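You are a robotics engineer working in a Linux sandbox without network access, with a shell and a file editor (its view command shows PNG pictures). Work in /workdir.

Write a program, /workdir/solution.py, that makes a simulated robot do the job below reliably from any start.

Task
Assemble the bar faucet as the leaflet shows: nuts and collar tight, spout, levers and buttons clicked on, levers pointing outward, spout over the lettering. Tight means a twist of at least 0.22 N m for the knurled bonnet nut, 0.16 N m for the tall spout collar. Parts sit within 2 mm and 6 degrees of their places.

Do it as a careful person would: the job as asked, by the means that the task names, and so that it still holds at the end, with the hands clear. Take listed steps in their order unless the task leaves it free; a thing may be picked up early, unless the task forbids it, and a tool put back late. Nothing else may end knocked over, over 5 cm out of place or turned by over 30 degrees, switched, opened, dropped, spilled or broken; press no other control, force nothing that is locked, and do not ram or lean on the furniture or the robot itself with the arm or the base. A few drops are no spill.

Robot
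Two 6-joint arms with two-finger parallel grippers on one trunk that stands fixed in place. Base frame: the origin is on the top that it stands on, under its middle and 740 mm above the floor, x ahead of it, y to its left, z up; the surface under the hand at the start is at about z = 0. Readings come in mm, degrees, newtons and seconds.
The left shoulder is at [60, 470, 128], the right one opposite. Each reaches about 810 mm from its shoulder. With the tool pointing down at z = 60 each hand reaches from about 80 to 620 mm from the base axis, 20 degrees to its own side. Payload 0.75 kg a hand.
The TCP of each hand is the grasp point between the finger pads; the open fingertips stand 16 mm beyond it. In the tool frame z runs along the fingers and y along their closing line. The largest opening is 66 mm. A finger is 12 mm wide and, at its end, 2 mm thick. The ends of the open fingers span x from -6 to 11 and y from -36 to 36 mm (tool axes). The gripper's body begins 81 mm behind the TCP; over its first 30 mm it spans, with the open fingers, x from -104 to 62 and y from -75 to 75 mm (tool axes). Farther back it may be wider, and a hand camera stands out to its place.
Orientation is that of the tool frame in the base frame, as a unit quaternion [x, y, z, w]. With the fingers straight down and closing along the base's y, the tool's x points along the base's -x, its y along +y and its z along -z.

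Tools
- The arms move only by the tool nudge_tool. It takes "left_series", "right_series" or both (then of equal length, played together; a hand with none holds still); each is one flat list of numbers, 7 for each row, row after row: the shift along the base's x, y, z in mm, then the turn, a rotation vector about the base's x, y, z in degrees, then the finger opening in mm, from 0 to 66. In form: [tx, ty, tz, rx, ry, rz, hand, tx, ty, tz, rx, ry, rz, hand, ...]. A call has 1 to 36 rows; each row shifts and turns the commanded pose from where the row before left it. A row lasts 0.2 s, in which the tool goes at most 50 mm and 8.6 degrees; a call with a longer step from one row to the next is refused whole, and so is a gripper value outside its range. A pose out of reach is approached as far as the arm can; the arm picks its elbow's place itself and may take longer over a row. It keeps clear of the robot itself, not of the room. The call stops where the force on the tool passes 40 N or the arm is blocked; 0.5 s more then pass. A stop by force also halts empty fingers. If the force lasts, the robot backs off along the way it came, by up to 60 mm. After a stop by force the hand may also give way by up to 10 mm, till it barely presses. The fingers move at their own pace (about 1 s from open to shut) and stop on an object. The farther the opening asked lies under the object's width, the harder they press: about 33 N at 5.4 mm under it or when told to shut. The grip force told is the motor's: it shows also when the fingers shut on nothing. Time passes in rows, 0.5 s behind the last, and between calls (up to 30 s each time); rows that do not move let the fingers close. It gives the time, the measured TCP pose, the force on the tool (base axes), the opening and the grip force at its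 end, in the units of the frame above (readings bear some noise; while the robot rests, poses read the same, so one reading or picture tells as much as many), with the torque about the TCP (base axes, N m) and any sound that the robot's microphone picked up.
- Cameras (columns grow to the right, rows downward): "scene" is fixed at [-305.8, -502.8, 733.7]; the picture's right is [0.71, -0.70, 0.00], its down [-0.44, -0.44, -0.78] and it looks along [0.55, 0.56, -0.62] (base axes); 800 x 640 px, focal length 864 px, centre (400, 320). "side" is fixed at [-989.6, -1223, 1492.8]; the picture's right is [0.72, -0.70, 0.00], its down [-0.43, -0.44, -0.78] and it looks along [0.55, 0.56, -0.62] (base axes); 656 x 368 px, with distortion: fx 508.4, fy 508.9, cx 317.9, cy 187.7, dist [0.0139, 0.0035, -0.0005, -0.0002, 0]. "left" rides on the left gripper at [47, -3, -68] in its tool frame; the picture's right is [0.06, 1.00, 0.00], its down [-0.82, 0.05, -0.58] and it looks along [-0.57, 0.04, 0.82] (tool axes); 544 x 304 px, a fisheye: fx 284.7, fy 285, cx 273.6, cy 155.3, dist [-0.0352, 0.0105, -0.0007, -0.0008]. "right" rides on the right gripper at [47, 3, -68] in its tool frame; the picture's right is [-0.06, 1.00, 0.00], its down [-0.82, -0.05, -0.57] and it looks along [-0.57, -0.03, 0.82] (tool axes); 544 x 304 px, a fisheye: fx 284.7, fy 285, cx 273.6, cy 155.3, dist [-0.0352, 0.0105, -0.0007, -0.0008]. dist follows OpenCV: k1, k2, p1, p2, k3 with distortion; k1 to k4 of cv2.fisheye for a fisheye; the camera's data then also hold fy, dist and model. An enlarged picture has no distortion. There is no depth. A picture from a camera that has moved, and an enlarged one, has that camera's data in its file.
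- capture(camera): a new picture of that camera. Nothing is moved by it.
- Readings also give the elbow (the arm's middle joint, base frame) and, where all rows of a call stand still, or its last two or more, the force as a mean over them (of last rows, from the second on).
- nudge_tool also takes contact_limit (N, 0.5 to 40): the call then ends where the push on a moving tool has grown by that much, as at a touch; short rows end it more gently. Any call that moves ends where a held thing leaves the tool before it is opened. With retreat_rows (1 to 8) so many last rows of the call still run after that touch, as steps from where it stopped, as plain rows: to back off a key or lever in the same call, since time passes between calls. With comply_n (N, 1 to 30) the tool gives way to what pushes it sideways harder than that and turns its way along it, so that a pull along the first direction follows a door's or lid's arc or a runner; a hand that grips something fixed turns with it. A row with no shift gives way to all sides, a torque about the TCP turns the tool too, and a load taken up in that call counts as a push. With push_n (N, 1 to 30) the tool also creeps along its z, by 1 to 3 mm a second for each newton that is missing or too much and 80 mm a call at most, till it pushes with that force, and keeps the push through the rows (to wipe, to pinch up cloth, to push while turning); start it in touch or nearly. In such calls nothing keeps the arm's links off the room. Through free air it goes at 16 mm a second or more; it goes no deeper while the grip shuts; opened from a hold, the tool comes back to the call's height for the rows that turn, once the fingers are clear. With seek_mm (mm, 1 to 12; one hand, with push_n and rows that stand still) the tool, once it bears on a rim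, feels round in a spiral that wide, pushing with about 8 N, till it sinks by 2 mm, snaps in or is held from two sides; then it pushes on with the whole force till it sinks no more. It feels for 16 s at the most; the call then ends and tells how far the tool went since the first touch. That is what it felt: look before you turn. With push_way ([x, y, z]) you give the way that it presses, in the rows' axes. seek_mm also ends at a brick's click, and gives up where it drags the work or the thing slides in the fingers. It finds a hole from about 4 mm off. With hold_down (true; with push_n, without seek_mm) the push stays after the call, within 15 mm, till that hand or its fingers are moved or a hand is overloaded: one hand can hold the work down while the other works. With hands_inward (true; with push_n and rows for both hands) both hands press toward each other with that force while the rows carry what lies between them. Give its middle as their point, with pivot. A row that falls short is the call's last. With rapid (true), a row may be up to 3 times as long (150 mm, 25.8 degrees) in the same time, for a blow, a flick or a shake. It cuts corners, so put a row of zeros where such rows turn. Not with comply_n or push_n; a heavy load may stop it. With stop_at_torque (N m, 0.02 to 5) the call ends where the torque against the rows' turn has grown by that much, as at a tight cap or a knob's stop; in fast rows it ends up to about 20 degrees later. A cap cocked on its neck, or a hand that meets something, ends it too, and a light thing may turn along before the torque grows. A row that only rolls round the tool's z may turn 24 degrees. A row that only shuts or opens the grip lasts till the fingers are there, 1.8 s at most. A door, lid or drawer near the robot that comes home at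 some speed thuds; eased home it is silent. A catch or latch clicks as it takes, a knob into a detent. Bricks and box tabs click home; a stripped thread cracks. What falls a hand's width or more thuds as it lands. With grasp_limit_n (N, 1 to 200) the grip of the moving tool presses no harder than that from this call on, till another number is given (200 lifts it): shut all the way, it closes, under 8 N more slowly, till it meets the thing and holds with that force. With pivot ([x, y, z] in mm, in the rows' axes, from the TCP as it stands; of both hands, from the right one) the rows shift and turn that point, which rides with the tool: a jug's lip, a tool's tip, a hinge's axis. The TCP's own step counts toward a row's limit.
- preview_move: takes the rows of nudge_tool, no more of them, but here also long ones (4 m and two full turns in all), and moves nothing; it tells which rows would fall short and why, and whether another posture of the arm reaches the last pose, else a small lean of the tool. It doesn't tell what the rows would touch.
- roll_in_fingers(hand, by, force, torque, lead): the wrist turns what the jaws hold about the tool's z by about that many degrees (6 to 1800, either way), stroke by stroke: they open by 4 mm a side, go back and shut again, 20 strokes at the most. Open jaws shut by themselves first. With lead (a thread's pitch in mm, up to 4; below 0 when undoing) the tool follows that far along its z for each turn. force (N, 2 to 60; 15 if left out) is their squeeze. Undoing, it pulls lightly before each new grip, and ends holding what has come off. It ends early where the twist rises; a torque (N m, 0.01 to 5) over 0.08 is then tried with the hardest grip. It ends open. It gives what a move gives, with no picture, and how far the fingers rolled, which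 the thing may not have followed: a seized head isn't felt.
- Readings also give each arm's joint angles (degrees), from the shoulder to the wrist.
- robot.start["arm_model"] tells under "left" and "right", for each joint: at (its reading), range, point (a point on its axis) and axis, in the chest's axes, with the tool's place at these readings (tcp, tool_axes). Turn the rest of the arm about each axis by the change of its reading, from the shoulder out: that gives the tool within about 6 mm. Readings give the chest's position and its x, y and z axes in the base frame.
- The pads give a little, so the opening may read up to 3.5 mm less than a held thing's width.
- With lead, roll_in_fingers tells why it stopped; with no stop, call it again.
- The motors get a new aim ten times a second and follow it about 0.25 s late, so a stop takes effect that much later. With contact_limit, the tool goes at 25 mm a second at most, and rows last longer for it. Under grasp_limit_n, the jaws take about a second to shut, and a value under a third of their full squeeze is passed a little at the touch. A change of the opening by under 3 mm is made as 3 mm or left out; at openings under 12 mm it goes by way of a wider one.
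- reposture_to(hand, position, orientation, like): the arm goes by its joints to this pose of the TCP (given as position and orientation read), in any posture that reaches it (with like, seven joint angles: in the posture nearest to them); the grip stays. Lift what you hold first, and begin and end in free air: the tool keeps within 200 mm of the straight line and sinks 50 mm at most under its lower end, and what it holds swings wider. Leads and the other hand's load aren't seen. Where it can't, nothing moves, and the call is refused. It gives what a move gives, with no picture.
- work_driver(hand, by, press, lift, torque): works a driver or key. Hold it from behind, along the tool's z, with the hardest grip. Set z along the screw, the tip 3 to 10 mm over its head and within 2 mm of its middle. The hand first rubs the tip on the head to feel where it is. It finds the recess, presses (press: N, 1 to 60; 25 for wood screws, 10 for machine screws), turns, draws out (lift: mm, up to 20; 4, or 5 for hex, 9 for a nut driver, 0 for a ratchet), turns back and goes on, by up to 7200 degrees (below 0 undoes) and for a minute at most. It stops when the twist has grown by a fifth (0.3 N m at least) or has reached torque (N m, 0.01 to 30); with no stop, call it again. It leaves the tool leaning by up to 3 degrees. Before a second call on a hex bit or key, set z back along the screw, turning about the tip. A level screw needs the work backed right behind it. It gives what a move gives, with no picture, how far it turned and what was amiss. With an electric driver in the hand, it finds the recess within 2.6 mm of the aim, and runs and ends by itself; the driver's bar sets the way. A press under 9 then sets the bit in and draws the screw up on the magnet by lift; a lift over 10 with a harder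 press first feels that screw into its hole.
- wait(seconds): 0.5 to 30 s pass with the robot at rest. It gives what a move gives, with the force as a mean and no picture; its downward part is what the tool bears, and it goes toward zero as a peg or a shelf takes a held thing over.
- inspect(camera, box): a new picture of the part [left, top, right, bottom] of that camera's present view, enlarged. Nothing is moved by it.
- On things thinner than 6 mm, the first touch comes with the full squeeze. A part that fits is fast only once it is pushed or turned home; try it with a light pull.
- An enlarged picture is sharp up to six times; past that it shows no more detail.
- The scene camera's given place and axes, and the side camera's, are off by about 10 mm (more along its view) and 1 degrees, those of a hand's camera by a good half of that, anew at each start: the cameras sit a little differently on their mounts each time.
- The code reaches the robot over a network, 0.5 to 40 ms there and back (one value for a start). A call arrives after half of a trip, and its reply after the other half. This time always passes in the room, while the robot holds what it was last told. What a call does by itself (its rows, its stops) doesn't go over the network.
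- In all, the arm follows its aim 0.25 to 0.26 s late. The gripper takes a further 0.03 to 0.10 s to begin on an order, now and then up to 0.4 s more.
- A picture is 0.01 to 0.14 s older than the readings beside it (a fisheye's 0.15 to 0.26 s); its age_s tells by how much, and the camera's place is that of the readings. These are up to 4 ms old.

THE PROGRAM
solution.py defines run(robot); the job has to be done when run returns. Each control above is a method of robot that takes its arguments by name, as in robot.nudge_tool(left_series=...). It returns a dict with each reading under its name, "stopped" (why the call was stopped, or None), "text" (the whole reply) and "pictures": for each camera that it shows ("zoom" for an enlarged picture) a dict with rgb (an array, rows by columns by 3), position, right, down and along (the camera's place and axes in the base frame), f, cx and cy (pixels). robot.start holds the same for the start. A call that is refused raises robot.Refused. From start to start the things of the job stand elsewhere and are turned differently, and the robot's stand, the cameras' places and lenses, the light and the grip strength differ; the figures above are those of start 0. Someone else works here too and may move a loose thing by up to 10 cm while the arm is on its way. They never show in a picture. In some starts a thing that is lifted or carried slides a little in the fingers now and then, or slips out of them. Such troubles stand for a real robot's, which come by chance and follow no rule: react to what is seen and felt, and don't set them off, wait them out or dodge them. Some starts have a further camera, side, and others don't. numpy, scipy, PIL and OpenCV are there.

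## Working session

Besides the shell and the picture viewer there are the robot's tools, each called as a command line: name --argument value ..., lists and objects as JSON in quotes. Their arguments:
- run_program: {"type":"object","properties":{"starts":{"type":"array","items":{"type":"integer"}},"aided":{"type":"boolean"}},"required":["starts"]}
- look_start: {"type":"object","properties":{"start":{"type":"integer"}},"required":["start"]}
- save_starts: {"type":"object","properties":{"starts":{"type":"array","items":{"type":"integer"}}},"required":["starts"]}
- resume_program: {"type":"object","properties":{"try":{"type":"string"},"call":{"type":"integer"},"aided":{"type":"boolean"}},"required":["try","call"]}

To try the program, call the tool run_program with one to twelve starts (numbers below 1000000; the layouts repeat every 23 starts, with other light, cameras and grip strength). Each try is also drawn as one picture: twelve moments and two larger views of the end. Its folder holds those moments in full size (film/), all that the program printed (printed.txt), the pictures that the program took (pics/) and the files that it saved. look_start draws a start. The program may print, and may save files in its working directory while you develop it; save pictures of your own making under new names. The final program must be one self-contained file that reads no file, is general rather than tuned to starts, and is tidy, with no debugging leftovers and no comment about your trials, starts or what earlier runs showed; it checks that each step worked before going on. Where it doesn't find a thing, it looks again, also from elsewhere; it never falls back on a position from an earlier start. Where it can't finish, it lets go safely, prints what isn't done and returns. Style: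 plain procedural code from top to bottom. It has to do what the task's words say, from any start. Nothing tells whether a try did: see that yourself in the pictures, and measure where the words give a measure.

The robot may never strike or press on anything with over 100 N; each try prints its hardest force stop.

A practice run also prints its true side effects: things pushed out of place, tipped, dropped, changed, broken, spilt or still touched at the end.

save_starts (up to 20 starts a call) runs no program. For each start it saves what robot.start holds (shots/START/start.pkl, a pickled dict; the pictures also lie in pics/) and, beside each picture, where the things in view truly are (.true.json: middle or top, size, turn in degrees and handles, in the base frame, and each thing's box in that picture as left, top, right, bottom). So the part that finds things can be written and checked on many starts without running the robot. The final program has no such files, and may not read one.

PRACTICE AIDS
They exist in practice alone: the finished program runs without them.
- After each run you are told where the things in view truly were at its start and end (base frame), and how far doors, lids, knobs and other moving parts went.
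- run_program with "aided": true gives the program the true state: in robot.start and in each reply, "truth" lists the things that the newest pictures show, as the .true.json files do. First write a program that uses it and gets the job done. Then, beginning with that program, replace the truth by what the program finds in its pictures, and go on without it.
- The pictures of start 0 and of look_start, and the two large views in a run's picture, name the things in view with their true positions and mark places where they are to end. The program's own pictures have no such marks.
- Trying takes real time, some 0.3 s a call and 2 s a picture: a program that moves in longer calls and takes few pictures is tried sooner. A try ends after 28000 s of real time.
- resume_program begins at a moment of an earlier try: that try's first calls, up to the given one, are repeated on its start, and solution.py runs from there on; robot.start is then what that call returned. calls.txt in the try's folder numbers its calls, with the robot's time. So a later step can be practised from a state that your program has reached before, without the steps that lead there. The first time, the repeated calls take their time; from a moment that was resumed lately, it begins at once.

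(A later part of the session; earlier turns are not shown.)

run_program --starts '[340,341,342,343,344,345,346,347,348,349,350,351]'

```text
start 340: the program ran to its end; ended at 1369 s after 886 calls; force stops 0; side effects: none; picture: runs/048_start340/film.png
truly, at the start (base frame, mm): brass tap body middle [295.0, -39.0, 36.0], turned -93.0 degrees; chrome deck cover middle [447.0, 138.0, 16.0], turned 99.0 degrees; seat seal middle [85.0, 178.0, 5.0], turned -119.0 degrees; seat seal middle [538.0, 238.0, 5.0], turned 84.0 degrees; seat seal middle [385.0, 308.0, 15.0], turned 148.0 degrees; valve cartridge middle [310.0, 263.0, 33.0], turned -87.0 degrees; valve cartridge middle [460.0, -31.0, 23.0], turned -168.0 degrees; knurled bonnet nut middle [317.0, -442.0, 16.0], turned -107.0 degrees; knurled bonnet nut middle [443.0, -164.0, 21.0], turned -117.0 degrees; tall spout collar middle [253.0, -255.0, 28.0], turned -82.0 degrees; red banded lever middle [310.0, -252.0, 24.0], turned -90.0 degrees; blue banded lever middle [446.0, -448.0, 14.0], turned -8.0 degrees; index button middle [430.0, -215.0, 16.0], turned -90.0 degrees; index button middle [430.0, -275.0, 16.0], turned -90.0 degrees; gooseneck spout middle [375.0, -360.0, 100.0], turned -90.0 degrees; spout parts board middle [335.0, -290.0, 27.0], turned -90.0 degrees
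truly, at the end (base frame, mm): brass tap body middle [292.0, -43.0, 36.0], turned -94.0 degrees; chrome deck cover middle [292.0, -43.0, 44.0], turned -94.0 degrees; valve cartridge middle [295.0, 7.0, 80.0], turned -106.0 degrees; knurled bonnet nut middle [289.0, -94.0, 70.0], turned -19.0 degrees; knurled bonnet nut middle [295.0, 7.0, 70.0], turned -161.0 degrees; tall spout collar middle [292.0, -43.0, 76.0], turned -79.0 degrees; red banded lever middle [297.0, 32.0, 101.0], turned -94.0 degrees; blue banded lever middle [287.0, -119.0, 101.0], turned -94.0 degrees; index button middle [295.0, 7.0, 116.0], turned -45.0 degrees; index button middle [289.0, -94.0, 116.0], turned -68.0 degrees; gooseneck spout middle [251.0, -41.0, 146.0], turned -93.0 degrees; valve parts board middle [322.0, 218.0, 5.0], turned -87.0 degrees; spout parts board middle [333.0, -290.0, 27.0], turned -90.0 degrees; leaflet middle [612.0, -67.0, 133.0], turned -92.0 degrees
The faucet is assembled.
calls 886 pics 317 real 1986 cpu 207

start 341: the program ran to its end; ended at 1621 s after 1080 calls; force stops 0; side effects: none; picture: runs/048_start341/film.png
truly, at the start (base frame, mm): brass tap body middle [314.0, 14.0, 36.0], turned -89.0 degrees; chrome deck cover middle [291.0, 216.0, 18.0], turned -27.0 degrees; seat seal middle [115.0, 162.0, 5.0], turned -151.0 degrees; seat seal middle [277.0, 312.0, 15.0], turned -76.0 degrees; seat seal middle [158.0, 70.0, 5.0], turned -94.0 degrees; valve cartridge middle [323.0, 312.0, 33.0], turned -89.0 degrees; valve cartridge middle [407.0, 437.0, 10.0], turned -158.0 degrees; knurled bonnet nut middle [401.0, -388.0, 17.0], turned -174.0 degrees; knurled bonnet nut middle [194.0, -119.0, 20.0], turned -77.0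 degrees; tall spout collar middle [204.0, -388.0, 18.0], turned -47.0 degrees; red banded lever middle [310.0, -202.0, 24.0], turned -90.0 degrees; blue banded lever middle [432.0, 98.0, 14.0], turned 74.0 degrees; index button middle [430.0, -165.0, 16.0], turned -90.0 degrees; index button middle [430.0, -225.0, 16.0], turned -90.0 degrees; gooseneck spout middle [375.0, -310.0, 100.0], turned -90.0 degrees; spout parts board middle [335.0, -240.0, 27.0], turned -90.0 degrees
truly, at the end (base frame, mm): brass tap body middle [311.0, 16.0, 36.0], turned -89.0 degrees; chrome deck cover middle [311.0, 15.0, 44.0], turned -88.0 degrees; seat seal middle [310.0, 66.0, 51.0], turned -123.0 degrees; valve cartridge middle [310.0, 67.0, 80.0], turned -117.0 degrees; valve cartridge middle [313.0, -35.0, 80.0], turned -177.0 degrees; knurled bonnet nut middle [312.0, -35.0, 70.0], turned -131.0 degrees; knurled bonnet nut middle [310.0, 67.0, 70.0], turned -118.0 degrees; tall spout collar middle [311.0, 16.0, 76.0], turned 87.0 degrees; red banded lever middle [309.0, 92.0, 101.0], turned -88.0 degrees; blue banded lever middle [314.0, -59.0, 101.0], turned -86.0 degrees; index button middle [310.0, 67.0, 116.0], turned 48.0 degrees; index button middle [312.0, -35.0, 116.0], turned -56.0 degrees; gooseneck spout middle [270.0, 14.0, 146.0], turned -87.0 degrees; valve parts board middle [334.0, 267.0, 5.0], turned -89.0 degrees; spout parts board middle [334.0, -240.0, 27.0], turned -90.0 degrees
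#771 leve1: the lever slipped out of the fingers
#933 butt1: the button is no longer there
The faucet is assembled.
calls 1080 pics 392 real 2318 cpu 257

start 342: the program ran to its end; ended at 1581 s after 1060 calls; force stops 0; side effects: none; picture: runs/048_start342/film.png
truly, at the start (base frame, mm): brass tap body middle [311.0, 17.0, 36.0], turned -88.0 degrees; chrome deck cover middle [396.0, 200.0, 18.0], turned -12.0 degrees; seat seal middle [262.0, 421.0, 5.0], turned 64.0 degrees; seat seal middle [69.0, 254.0, 5.0], turned -118.0 degrees; seat seal middle [469.0, 83.0, 5.0], turned -161.0 degrees; valve cartridge middle [325.0, 305.0, 33.0], turned -90.0 degrees; valve cartridge middle [211.0, 8.0, 23.0], turned -11.0 degrees; knurled bonnet nut middle [166.0, 145.0, 16.0], turned 150.0 degrees; knurled bonnet nut middle [167.0, -273.0, 16.0], turned 23.0 degrees; tall spout collar middle [442.0, -96.0, 18.0], turned 125.0 degrees; red banded lever middle [310.0, -202.0, 24.0], turned -90.0 degrees; blue banded lever middle [337.0, -393.0, 14.0], turned -88.0 degrees; index button middle [430.0, -165.0, 16.0], turned -90.0 degrees; index button middle [430.0, -225.0, 16.0], turned -90.0 degrees; gooseneck spout middle [375.0, -310.0, 100.0], turned -90.0 degrees; valve parts board middle [335.0, 260.0, 5.0], turned -90.0 degrees
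truly, at the end (base frame, mm): brass tap body middle [309.0, 15.0, 36.0], turned -88.0 degrees; chrome deck cover middle [310.0, 16.0, 44.0], turned -88.0 degrees; valve cartridge middle [308.0, 66.0, 80.0], turned -116.0 degrees; valve cartridge middle [311.0, -36.0, 80.0], turned 34.0 degrees; knurled bonnet nut middle [308.0, 66.0, 70.0], turned 152.0 degrees; knurled bonnet nut middle [311.0, -36.0, 70.0], turned 14.0 degrees; tall spout collar middle [309.0, 15.0, 76.0], turned 98.0 degrees; red banded lever middle [307.0, 91.0, 101.0], turned -88.0 degrees; blue banded lever middle [312.0, -60.0, 101.0], turned -88.0 degrees; index button middle [308.0, 66.0, 116.0], turned -64.0 degrees; index button middle [311.0, -36.0, 116.0], turned -48.0 degrees; gooseneck spout middle [268.0, 14.0, 146.0], turned -88.0 degrees; spout parts board middle [335.0, -240.0, 27.0], turned -90.0 degrees; valve parts board middle [335.0, 260.0, 5.0], turned -90.0 degrees
#931 butt-1: the fingers missed the button
#954 butt-1: the fingers missed the button
The faucet is assembled.
calls 1060 pics 363 real 2234 cpu 244

start 343: the program ran to its end; ended at 1471 s after 1006 calls; force stops 0; side effects: none; picture: runs/048_start343/film.png
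truly, at the start (base frame, mm): brass tap body middle [335.0, -1.0, 36.0], turned -92.0 degrees; chrome deck cover middle [431.0, 254.0, 18.0], turned -95.0 degrees; seat seal middle [145.0, 85.0, 5.0], turned -49.0 degrees; seat seal middle [278.0, 158.0, 15.0], turned 6.0 degrees; seat seal middle [456.0, 77.0, 5.0], turned 125.0 degrees; valve cartridge middle [345.0, 307.0, 33.0], turned -95.0 degrees; valve cartridge middle [183.0, 265.0, 23.0], turned 49.0 degrees; knurled bonnet nut middle [471.0, -118.0, 21.0], turned -71.0 degrees; knurled bonnet nut middle [384.0, -193.0, 26.0], turned 10.0 degrees; tall spout collar middle [257.0, -404.0, 18.0], turned -17.0 degrees; red banded lever middle [310.0, -202.0, 24.0], turned -90.0 degrees; blue banded lever middle [172.0, -156.0, 14.0], turned -50.0 degrees; index button middle [430.0, -165.0, 16.0], turned -90.0 degrees; index button middle [430.0, -225.0, 16.0], turned -90.0 degrees; gooseneck spout middle [375.0, -310.0, 100.0], turned -90.0 degrees; spout parts board middle [335.0, -240.0, 27.0], turned -90.0 degrees
truly, at the end (base frame, mm): brass tap body middle [329.0, 3.0, 36.0], turned -90.0 degrees; chrome deck cover middle [329.0, 4.0, 44.0], turned -90.0 degrees; valve cartridge middle [329.0, 54.0, 80.0], turned -124.0 degrees; valve cartridge middle [329.0, -48.0, 80.0], turned 32.0 degrees; knurled bonnet nut middle [330.0, 54.0, 70.0], turned -67.0 degrees; knurled bonnet nut middle [329.0, -48.0, 70.0], turned 13.0 degrees; tall spout collar middle [329.0, 3.0, 76.0], turned 84.0 degrees; red banded lever middle [330.0, 79.0, 101.0], turned -90.0 degrees; blue banded lever middle [329.0, -72.0, 101.0], turned -90.0 degrees; index button middle [330.0, 54.0, 116.0], turned -45.0 degrees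; index button middle [329.0, -48.0, 116.0], turned -60.0 degrees; gooseneck spout middle [288.0, 3.0, 146.0], turned -89.0 degrees; spout parts board middle [334.0, -240.0, 27.0], turned -90.0 degrees; valve parts board middle [351.0, 261.0, 5.0], turned -95.0 degrees; cracker pack middle [280.0, -637.0, 11.0], turned -88.0 degrees
#248 seal0: the seal is no longer there
The faucet is assembled.
calls 1006 pics 350 real 2130 cpu 231

start 344: the program ran to its end; ended at 1572 s after 1054 calls; force stops 0; side effects: none; picture: runs/048_start344/film.png
truly, at the start (base frame, mm): brass tap body middle [321.0, 14.0, 36.0], turned -87.0 degrees; chrome deck cover middle [489.0, 290.0, 17.0], turned -5.0 degrees; seat seal middle [200.0, -74.0, 5.0], turned -121.0 degrees; seat seal middle [400.0, 193.0, 15.0], turned -145.0 degrees; seat seal middle [339.0, 199.0, 15.0], turned 132.0 degrees; valve cartridge middle [337.0, 310.0, 33.0], turned -85.0 degrees; valve cartridge middle [181.0, 155.0, 23.0], turned -113.0 degrees; knurled bonnet nut middle [304.0, -383.0, 16.0], turned 39.0 degrees; knurled bonnet nut middle [480.0, -294.0, 16.0], turned 180.0 degrees; tall spout collar middle [448.0, -55.0, 18.0], turned 53.0 degrees; red banded lever middle [310.0, -202.0, 24.0], turned -90.0 degrees; blue banded lever middle [386.0, -391.0, 10.0], turned -26.0 degrees; index button middle [430.0, -165.0, 16.0], turned -90.0 degrees; index button middle [430.0, -225.0, 16.0], turned -90.0 degrees; gooseneck spout middle [375.0, -310.0, 100.0], turned -90.0 degrees; spout parts board middle [335.0, -240.0, 27.0], turned -90.0 degrees
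truly, at the end (base frame, mm): brass tap body middle [319.0, 14.0, 36.0], turned -88.0 degrees; chrome deck cover middle [320.0, 13.0, 44.0], turned -88.0 degrees; seat seal middle [319.0, 13.0, 51.0], turned -118.0 degrees; seat seal middle [321.0, -36.0, 51.0], turned -17.0 degrees; seat seal middle [318.0, 65.0, 51.0], turned 119.0 degrees; valve cartridge middle [317.0, 65.0, 80.0], turned -113.0 degrees; valve cartridge middle [321.0, -37.0, 80.0], turned -125.0 degrees; knurled bonnet nut middle [321.0, -37.0, 70.0], turned 149.0 degrees; knurled bonnet nut middle [317.0, 65.0, 70.0], turned 93.0 degrees; tall spout collar middle [319.0, 14.0, 76.0], turned -86.0 degrees; red banded lever middle [316.0, 89.0, 101.0], turned -87.0 degrees; blue banded lever middle [322.0, -62.0, 101.0], turned -88.0 degrees; index button middle [317.0, 65.0, 116.0], turned -43.0 degrees; index button middle [321.0, -37.0, 116.0], turned -56.0 degrees; gooseneck spout middle [278.0, 13.0, 146.0], turned -89.0 degrees; valve parts board middle [352.0, 266.0, 5.0], turned -85.0 degrees
#622 coll0: the collar slipped out of the fingers
The faucet is assembled.
calls 1054 pics 367 real 2288 cpu 273

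start 345: the program ran to its end; ended at 1490 s after 994 calls; force stops 0; side effects: none; picture: runs/048_start345/film.png
truly, at the start (base frame, mm): brass tap body middle [248.0, 7.0, 36.0], turned -88.0 degrees; chrome deck cover middle [385.0, 316.0, 18.0], turned 154.0 degrees; seat seal middle [196.0, 168.0, 15.0], turned 162.0 degrees; seat seal middle [324.0, 412.0, 5.0], turned 70.0 degrees; seat seal middle [429.0, 202.0, 5.0], turned 35.0 degrees; valve cartridge middle [263.0, 320.0, 33.0], turned -92.0 degrees; valve cartridge middle [151.0, -26.0, 23.0], turned 173.0 degrees; knurled bonnet nut middle [394.0, 91.0, 16.0], turned -113.0 degrees; knurled bonnet nut middle [290.0, -369.0, 21.0], turned 11.0 degrees; tall spout collar middle [325.0, -207.0, 28.0], turned 54.0 degrees; red banded lever middle [260.0, -202.0, 24.0], turned -90.0 degrees; blue banded lever middle [193.0, -230.0, 24.0], turned -5.0 degrees; index button middle [380.0, -165.0, 16.0], turned -90.0 degrees; index button middle [380.0, -225.0, 16.0], turned -90.0 degrees; gooseneck spout middle [325.0, -310.0, 100.0], turned -90.0 degrees; valve parts board middle [272.0, 274.0, 5.0], turned -92.0 degrees
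truly, at the end (base frame, mm): brass tap body middle [243.0, 13.0, 36.0], turned -88.0 degrees; chrome deck cover middle [243.0, 12.0, 44.0], turned 92.0 degrees; seat seal middle [241.0, 63.0, 51.0], turned 155.0 degrees; seat seal middle [246.0, -38.0, 51.0], turned 9.0 degrees; seat seal middle [244.0, 13.0, 51.0], turned -65.0 degrees; valve cartridge middle [242.0, 64.0, 80.0], turned -136.0 degrees; valve cartridge middle [245.0, -38.0, 80.0], turned -141.0 degrees; knurled bonnet nut middle [242.0, 64.0, 70.0], turned -152.0 degrees; knurled bonnet nut middle [245.0, -38.0, 70.0], turned 151.0 degrees; tall spout collar middle [243.0, 13.0, 76.0], turned -59.0 degrees; red banded lever middle [241.0, 89.0, 101.0], turned -88.0 degrees; blue banded lever middle [246.0, -63.0, 101.0], turned -88.0 degrees; index button middle [242.0, 64.0, 116.0], turned 152.0 degrees; index button middle [245.0, -38.0, 116.0], turned -73.0 degrees; gooseneck spout middle [202.0, 12.0, 146.0], turned -89.0 degrees; valve parts board middle [272.0, 274.0, 5.0], turned -92.0 degrees
#578 coll0: the collar is no longer there
The faucet is assembled.
calls 994 pics 355 real 2291 cpu 250

start 346: the program ran to its end; ended at 1494 s after 980 calls; force stops 1, the hardest at 40 N; side effects: none; picture: runs/048_start346/film.png
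truly, at the start (base frame, mm): brass tap body middle [330.0, -1.0, 36.0], turned -88.0 degrees; chrome deck cover middle [370.0, 246.0, 18.0], turned 180.0 degrees; seat seal middle [206.0, 30.0, 5.0], turned 147.0 degrees; seat seal middle [163.0, 114.0, 5.0], turned -106.0 degrees; seat seal middle [219.0, 141.0, 10.0], turned 35.0 degrees; valve cartridge middle [320.0, 307.0, 33.0], turned -88.0 degrees; valve cartridge middle [197.0, 231.0, 23.0], turned 9.0 degrees; knurled bonnet nut middle [172.0, -284.0, 16.0], turned 8.0 degrees; knurled bonnet nut middle [479.0, -336.0, 16.0], turned 156.0 degrees; tall spout collar middle [211.0, -47.0, 18.0], turned 13.0 degrees; red banded lever middle [310.0, -202.0, 24.0], turned -90.0 degrees; blue banded lever middle [163.0, -136.0, 14.0], turned -160.0 degrees; index button middle [430.0, -165.0, 16.0], turned -90.0 degrees; index button middle [430.0, -225.0, 16.0], turned -90.0 degrees; gooseneck spout middle [375.0, -310.0, 100.0], turned -90.0 degrees; spout parts board middle [335.0, -240.0, 27.0], turned -90.0 degrees
truly, at the end (base frame, mm): brass tap body middle [327.0, -3.0, 36.0], turned -88.0 degrees; chrome deck cover middle [327.0, -3.0, 44.0], turned 92.0 degrees; seat seal middle [327.0, -3.0, 51.0], turned 128.0 degrees; seat seal middle [325.0, 48.0, 51.0], turned -88.0 degrees; seat seal middle [328.0, -54.0, 51.0], turned 78.0 degrees; valve cartridge middle [325.0, 48.0, 80.0], turned -116.0 degrees; valve cartridge middle [328.0, -54.0, 80.0], turned 26.0 degrees; knurled bonnet nut middle [325.0, 48.0, 70.0], turned -17.0 degrees; knurled bonnet nut middle [328.0, -54.0, 70.0], turned -171.0 degrees; tall spout collar middle [327.0, -3.0, 76.0], turned 83.0 degrees; red banded lever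 middle [325.0, 72.0, 101.0], turned -88.0 degrees; blue banded lever middle [329.0, -79.0, 101.0], turned -88.0 degrees; index button middle [325.0, 48.0, 116.0], turned -43.0 degrees; index button middle [328.0, -54.0, 116.0], turned -58.0 degrees; gooseneck spout middle [286.0, -4.0, 146.0], turned -88.0 degrees; valve parts board middle [332.0, 263.0, 5.0], turned -88.0 degrees
#259 seal-1: the seal is no longer there
#760 leve-1: the lever is no longer there
The faucet is assembled.
calls 980 pics 357 real 2203 cpu 257

start 347: the program ran to its end; ended at 1730 s after 1136 calls; force stops 0; side effects: none; picture: runs/048_start347/film.png
truly, at the start (base frame, mm): brass tap body middle [275.0, -40.0, 36.0], turned -90.0 degrees; chrome deck cover middle [112.0, 312.0, 8.0], turned -114.0 degrees; seat seal middle [173.0, 56.0, 5.0], turned -59.0 degrees; seat seal middle [366.0, 9.0, 5.0], turned -154.0 degrees; seat seal middle [205.0, 381.0, 5.0], turned -103.0 degrees; valve cartridge middle [275.0, 255.0, 33.0], turned -90.0 degrees; valve cartridge middle [365.0, 79.0, 23.0], turned 113.0 degrees; knurled bonnet nut middle [409.0, -87.0, 16.0], turned -84.0 degrees; knurled bonnet nut middle [230.0, -431.0, 16.0], turned -109.0 degrees; tall spout collar middle [66.0, -298.0, 18.0], turned -33.0 degrees; red banded lever middle [260.0, -252.0, 24.0], turned -90.0 degrees; blue banded lever middle [97.0, -197.0, 14.0], turned -142.0 degrees; index button middle [380.0, -215.0, 16.0], turned -90.0 degrees; index button middle [380.0, -275.0, 16.0], turned -90.0 degrees; gooseneck spout middle [325.0, -360.0, 100.0], turned -90.0 degrees; spout parts board middle [285.0, -290.0, 27.0], turned -90.0 degrees
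truly, at the end (base frame, mm): brass tap body middle [274.0, -40.0, 36.0], turned -90.0 degrees; chrome deck cover middle [274.0, -40.0, 44.0], turned 90.0 degrees; seat seal middle [274.0, 10.0, 51.0], turned -103.0 degrees; seat seal middle [274.0, -41.0, 51.0], turned -97.0 degrees; seat seal middle [274.0, -91.0, 51.0], turned -29.0 degrees; valve cartridge middle [274.0, 10.0, 80.0], turned -105.0 degrees; valve cartridge middle [274.0, -91.0, 80.0], turned 53.0 degrees; knurled bonnet nut middle [274.0, -91.0, 70.0], turned 94.0 degrees; knurled bonnet nut middle [274.0, 10.0, 70.0], turned -121.0 degrees; tall spout collar middle [274.0, -40.0, 76.0], turned -8.0 degrees; red banded lever middle [274.0, 35.0, 101.0], turned -90.0 degrees; blue banded lever middle [273.0, -116.0, 101.0], turned -91.0 degrees; index button middle [274.0, 10.0, 116.0], turned -76.0 degrees; index button middle [274.0, -91.0, 116.0], turned -58.0 degrees; gooseneck spout middle [233.0, -39.0, 146.0], turned -92.0 degrees; spout parts board middle [285.0, -290.0, 27.0], turned -90.0 degrees
#444 nut1: the nut slipped out of the fingers
#455 nut1: the nut is not on its spot
The faucet is assembled.
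calls 1136 pics 439 real 2496 cpu 290

start 348: the program ran to its end; ended at 1426 s after 976 calls; force stops 0; side effects: none; picture: runs/048_start348/film.png
truly, at the start (base frame, mm): brass tap body middle [307.0, 2.0, 36.0], turned -90.0 degrees; chrome deck cover middle [476.0, 299.0, 17.0], turned -165.0 degrees; seat seal middle [319.0, 453.0, 5.0], turned -104.0 degrees; seat seal middle [336.0, 125.0, 5.0], turned -64.0 degrees; seat seal middle [174.0, 137.0, 5.0], turned -140.0 degrees; valve cartridge middle [335.0, 301.0, 33.0], turned -88.0 degrees; valve cartridge middle [189.0, 183.0, 23.0], turned 129.0 degrees; knurled bonnet nut middle [253.0, -408.0, 16.0], turned 57.0 degrees; knurled bonnet nut middle [517.0, -249.0, 16.0], turned 47.0 degrees; tall spout collar middle [172.0, -251.0, 18.0], turned -53.0 degrees; red banded lever middle [310.0, -202.0, 24.0], turned -90.0 degrees; blue banded lever middle [166.0, -366.0, 14.0], turned -148.0 degrees; index button middle [430.0, -165.0, 16.0], turned -90.0 degrees; index button middle [430.0, -225.0, 16.0], turned -90.0 degrees; gooseneck spout middle [375.0, -310.0, 100.0], turned -90.0 degrees; spout parts board middle [335.0, -240.0, 27.0], turned -90.0 degrees
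truly, at the end (base frame, mm): brass tap body middle [298.0, 7.0, 36.0], turned -86.0 degrees; chrome deck cover middle [299.0, 7.0, 44.0], turned -86.0 degrees; seat seal middle [299.0, 7.0, 51.0], turned -98.0 degrees; valve cartridge middle [294.0, 58.0, 80.0], turned -114.0 degrees; valve cartridge middle [303.0, -43.0, 80.0], turned 87.0 degrees; knurled bonnet nut middle [302.0, -43.0, 70.0], turned 110.0 degrees; knurled bonnet nut middle [294.0, 58.0, 70.0], turned 84.0 degrees; tall spout collar middle [298.0, 7.0, 76.0], turned -92.0 degrees; red banded lever middle [292.0, 82.0, 101.0], turned -85.0 degrees; blue banded lever middle [305.0, -68.0, 101.0], turned -85.0 degrees; index button middle [294.0, 58.0, 116.0], turned -41.0 degrees; index button middle [302.0, -43.0, 116.0], turned -71.0 degrees; gooseneck spout middle [257.0, 5.0, 146.0], turned -87.0 degrees; valve parts board middle [347.0, 256.0, 5.0], turned -88.0 degrees; spout parts board middle [336.0, -240.0, 27.0], turned -90.0 degrees; leaflet middle [594.0, 27.0, 133.0], turned -90.0 degrees
The faucet is assembled.
calls 976 pics 336 real 2118 cpu 225

start 349: the program ran to its end; ended at 1665 s after 1103 calls; force stops 0; side effects: none; picture: runs/048_start349/film.png
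truly, at the start (base frame, mm): brass tap body middle [321.0, 9.0, 36.0], turned -92.0 degrees; chrome deck cover middle [490.0, 291.0, 15.0], turned -21.0 degrees; seat seal middle [176.0, 429.0, 5.0], turned 40.0 degrees; seat seal middle [212.0, 1.0, 5.0], turned 53.0 degrees; seat seal middle [278.0, 378.0, 9.0], turned -145.0 degrees; valve cartridge middle [325.0, 305.0, 33.0], turned -90.0 degrees; valve cartridge middle [398.0, 154.0, 33.0], turned 80.0 degrees; knurled bonnet nut middle [329.0, -371.0, 16.0], turned 30.0 degrees; knurled bonnet nut middle [213.0, -68.0, 16.0], turned -81.0 degrees; tall spout collar middle [232.0, -382.0, 18.0], turned -175.0 degrees; red banded lever middle [310.0, -202.0, 24.0], turned -90.0 degrees; blue banded lever middle [452.0, 47.0, 14.0], turned -118.0 degrees; index button middle [430.0, -165.0, 16.0], turned -90.0 degrees; index button middle [430.0, -225.0, 16.0], turned -90.0 degrees; gooseneck spout middle [375.0, -310.0, 100.0], turned -90.0 degrees; valve parts board middle [335.0, 260.0, 5.0], turned -90.0 degrees
truly, at the end (base frame, mm): brass tap body middle [319.0, 7.0, 36.0], turned -93.0 degrees; chrome deck cover middle [319.0, 8.0, 44.0], turned -93.0 degrees; seat seal middle [316.0, -43.0, 51.0], turned -93.0 degrees; seat seal middle [322.0, 58.0, 51.0], turned 84.0 degrees; seat seal middle [319.0, 7.0, 51.0], turned -35.0 degrees; valve cartridge middle [316.0, -43.0, 80.0], turned -137.0 degrees; valve cartridge middle [321.0, 58.0, 80.0], turned 47.0 degrees; knurled bonnet nut middle [316.0, -44.0, 70.0], turned -152.0 degrees; knurled bonnet nut middle [322.0, 58.0, 70.0], turned -142.0 degrees; tall spout collar middle [319.0, 7.0, 76.0], turned 107.0 degrees; red banded lever middle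 [323.0, 82.0, 101.0], turned -93.0 degrees; blue banded lever middle [314.0, -68.0, 101.0], turned -93.0 degrees; index button middle [322.0, 58.0, 116.0], turned -68.0 degrees; index button middle [316.0, -44.0, 116.0], turned -63.0 degrees; gooseneck spout middle [277.0, 9.0, 146.0], turned -93.0 degrees; valve parts board middle [335.0, 260.0, 5.0], turned -90.0 degrees
#290 seal-1: the fingers cannot get at the seal
#327 seal-1: the fingers cannot get at the seal
The faucet is assembled.
calls 1103 pics 354 real 2350 cpu 245

start 350: the program ran to its end; ended at 1413 s after 920 calls; force stops 0; side effects: none; picture: runs/048_start350/film.png
truly, at the start (base frame, mm): brass tap body middle [289.0, -30.0, 36.0], turned -94.0 degrees; chrome deck cover middle [408.0, 286.0, 18.0], turned 12.0 degrees; seat seal middle [39.0, 163.0, 5.0], turned -63.0 degrees; seat seal middle [363.0, 205.0, 15.0], turned -74.0 degrees; seat seal middle [96.0, 144.0, 5.0], turned -64.0 degrees; valve cartridge middle [281.0, 260.0, 33.0], turned -89.0 degrees; valve cartridge middle [133.0, 319.0, 23.0], turned -15.0 degrees; knurled bonnet nut middle [173.0, -247.0, 26.0], turned -49.0 degrees; knurled bonnet nut middle [141.0, -186.0, 21.0], turned 172.0 degrees; tall spout collar middle [458.0, -302.0, 18.0], turned 89.0 degrees; red banded lever middle [260.0, -252.0, 24.0], turned -90.0 degrees; blue banded lever middle [460.0, -380.0, 14.0], turned -32.0 degrees; index button middle [380.0, -215.0, 16.0], turned -90.0 degrees; index button middle [380.0, -275.0, 16.0], turned -90.0 degrees; gooseneck spout middle [325.0, -360.0, 100.0], turned -90.0 degrees; valve parts board middle [292.0, 215.0, 5.0], turned -89.0 degrees
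truly, at the end (base frame, mm): brass tap body middle [286.0, -28.0, 36.0], turned -93.0 degrees; chrome deck cover middle [286.0, -28.0, 44.0], turned -93.0 degrees; seat seal middle [284.0, -79.0, 51.0], turned -108.0 degrees; seat seal middle [288.0, 23.0, 51.0], turned -91.0 degrees; seat seal middle [287.0, -28.0, 51.0], turned -37.0 degrees; valve cartridge middle [289.0, 22.0, 80.0], turned -106.0 degrees; valve cartridge middle [284.0, -79.0, 80.0], turned 136.0 degrees; knurled bonnet nut middle [283.0, -79.0, 70.0], turned -75.0 degrees; knurled bonnet nut middle [289.0, 22.0, 70.0], turned 52.0 degrees; tall spout collar middle [286.0, -28.0, 76.0], turned -85.0 degrees; red banded lever middle [290.0, 47.0, 101.0], turned -93.0 degrees; blue banded lever middle [282.0, -104.0, 101.0], turned -93.0 degrees; index button middle [289.0, 22.0, 116.0], turned -144.0 degrees; index button middle [283.0, -79.0, 116.0], turned -62.0 degrees; gooseneck spout middle [245.0, -26.0, 146.0], turned -93.0 degrees; spout parts board middle [285.0, -290.0, 27.0], turned -90.0 degrees
#355 cart-1: the cartridge is no longer there
The faucet is assembled.
calls 920 pics 332 real 2164 cpu 237

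start 351: the program ran to its end; ended at 1392 s after 906 calls; force stops 0; side effects: none; picture: runs/048_start351/film.png
truly, at the start (base frame, mm): brass tap body middle [303.0, -44.0, 36.0], turned -88.0 degrees; chrome deck cover middle [416.0, 236.0, 17.0], turned -158.0 degrees; seat seal middle [197.0, 168.0, 15.0], turned 180.0 degrees; seat seal middle [133.0, 218.0, 5.0], turned -170.0 degrees; seat seal middle [408.0, -96.0, 5.0], turned -15.0 degrees; valve cartridge middle [275.0, 255.0, 33.0], turned -90.0 degrees; valve cartridge middle [139.0, 164.0, 23.0], turned -161.0 degrees; knurled bonnet nut middle [125.0, -296.0, 16.0], turned 160.0 degrees; knurled bonnet nut middle [326.0, -427.0, 16.0], turned -153.0 degrees; tall spout collar middle [176.0, -154.0, 18.0], turned 121.0 degrees; red banded lever middle [260.0, -252.0, 24.0], turned -90.0 degrees; blue banded lever middle [455.0, -392.0, 14.0], turned -41.0 degrees; index button middle [380.0, -215.0, 16.0], turned -90.0 degrees; index button middle [380.0, -275.0, 16.0], turned -90.0 degrees; gooseneck spout middle [325.0, -360.0, 100.0], turned -90.0 degrees; spout parts board middle [285.0, -290.0, 27.0], turned -90.0 degrees
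truly, at the end (base frame, mm): brass tap body middle [300.0, -45.0, 36.0], turned -88.0 degrees; chrome deck cover middle [301.0, -44.0, 44.0], turned 92.0 degrees; seat seal middle [299.0, 6.0, 51.0], turned 167.0 degrees; seat seal middle [302.0, -95.0, 51.0], turned -179.0 degrees; seat seal middle [300.0, -44.0, 51.0], turned -134.0 degrees; valve cartridge middle [298.0, 6.0, 80.0], turned -103.0 degrees; valve cartridge middle [302.0, -95.0, 80.0], turned -173.0 degrees; knurled bonnet nut middle [299.0, 6.0, 70.0], turned -178.0 degrees; knurled bonnet nut middle [302.0, -95.0, 70.0], turned -26.0 degrees; tall spout collar middle [300.0, -45.0, 76.0], turned -78.0 degrees; red banded lever middle [298.0, 31.0, 101.0], turned -88.0 degrees; blue banded lever middle [303.0, -120.0, 101.0], turned -88.0 degrees; index button middle [299.0, 6.0, 116.0], turned -56.0 degrees; index button middle [302.0, -95.0, 116.0], turned -60.0 degrees; gooseneck spout middle [259.0, -47.0, 146.0], turned -87.0 degrees; spout parts board middle [285.0, -290.0, 27.0], turned -90.0 degrees
The faucet is assembled.
calls 906 pics 336 real 2068 cpu 241
```

```bash
cd /workdir; cat lg; grep -n "TROUBLE\|!!.*stop" runs/048_start34{1,2,6,7,9}/log.txt | cut -c1-220
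```

```text
#!/bin/bash
# ./lg run first last : the trace between two calls, without routine lines
awk -v a=$2 -v b=$3 '{n=substr($1,2)+0; if($1!~/^#/) n=last; last=n; if(n>=a&&n<=b) print}' /workdir/runs/$1/log.txt | grep -v -E "identify at.*None|-> find [0-9]| lift | fetch |bring_over (left|right)|leave_on|put_on" | sed -e 's/  */ /g; s/\[ /[/g; s/ cpu 0\.[0-9]//' | cut -c1-${4:-170}
runs/048_start341/log.txt:348:#486 v210     !! stopped in row 24 (left hand): the torque grew by the amount asked
runs/048_start341/log.txt:423:#606 v239     !! stopped in row 20 (right hand): the torque grew by the amount asked
runs/048_start341/log.txt:496:#738 v266     !! stopped in row 15 (left hand): the torque grew by the amount asked
runs/048_start341/log.txt:525:#771 v278      !! stopped in row 11 (right hand): the held thing left the tool
runs/048_start341/log.txt:526:#771 v278  TROUBLE the lever slipped out of the fingers @ carry_out/put_on/bring_over/travel/follow/send
runs/048_start341/log.txt:675:#933 v339  TROUBLE the button is no longer there @ carry_out/fetch/take_hold/sight_part/lose
runs/048_start342/log.txt:312:#431 v195     !! stopped in row 24 (left hand): the torque grew by the amount asked
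runs/048_start342/log.txt:366:#542 v213     !! stopped in row 21 (right hand): the torque grew by the amount asked
runs/048_start342/log.txt:460:#697 v248     !! stopped in row 18 (left hand): the torque grew by the amount asked
runs/048_start342/log.txt:676:#931 v330  TROUBLE the fingers missed the button @ carry_out/take_again/take_hold/lose
runs/048_start342/log.txt:698:#954 v338  TROUBLE the fingers missed the button @ carry_out/take_again/take_hold/lose
runs/048_start346/log.txt:170:#259 v141  TROUBLE the seal is no longer there @ carry_out/fetch/examine/lose
runs/048_start346/log.txt:365:#497 v220     !! stopped in row 24 (left hand): the torque grew by the amount asked
runs/048_start346/log.txt:422:#600 v241     !! stopped in row 21 (right hand): the torque grew by the amount asked
runs/048_start346/log.txt:481:#689 v261     !! stopped in row 16 (right hand): the torque grew by the amount asked
runs/048_start346/log.txt:540:#760 v281  TROUBLE the lever is no longer there @ carry_out/fetch/examine/lose
runs/048_start346/log.txt:585:#811 v299     !! heard: snap | stopped in row 4 (right hand): the force on the tool passed its limit at 40 N (the readings are from after the stop)
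runs/048_start347/log.txt:328:#444 v204      !! stopped in row 11 (right hand): the held thing left the tool
runs/048_start347/log.txt:329:#444 v204  TROUBLE the nut slipped out of the fingers @ carry_out/put_on/bring_over/travel/follow/send
runs/048_start347/log.txt:347:#455 v210  TROUBLE the nut is not on its spot @ carry_out
runs/048_start347/log.txt:416:#561 v249     !! stopped in row 21 (left hand): the torque grew by the amount asked
runs/048_start347/log.txt:550:#805 v348     !! stopped in row 23 (right hand): the torque grew by the amount asked
runs/048_start347/log.txt:608:#892 v367     !! stopped in row 17 (right hand): the torque grew by the amount asked
runs/048_start349/log.txt:199:#290 v148  TROUBLE the fingers cannot get at the seal @ carry_out/fetch/take_hold
runs/048_start349/log.txt:238:#327 v156  TROUBLE the fingers cannot get at the seal @ carry_out/fetch/take_hold
runs/048_start349/log.txt:431:#560 v226     !! stopped in row 25 (left hand): the torque grew by the amount asked
runs/048_start349/log.txt:486:#674 v244     !! stopped in row 23 (right hand): the torque grew by the amount asked
runs/048_start349/log.txt:557:#805 v269     !! stopped in row 18 (left hand): the torque grew by the amount asked
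```

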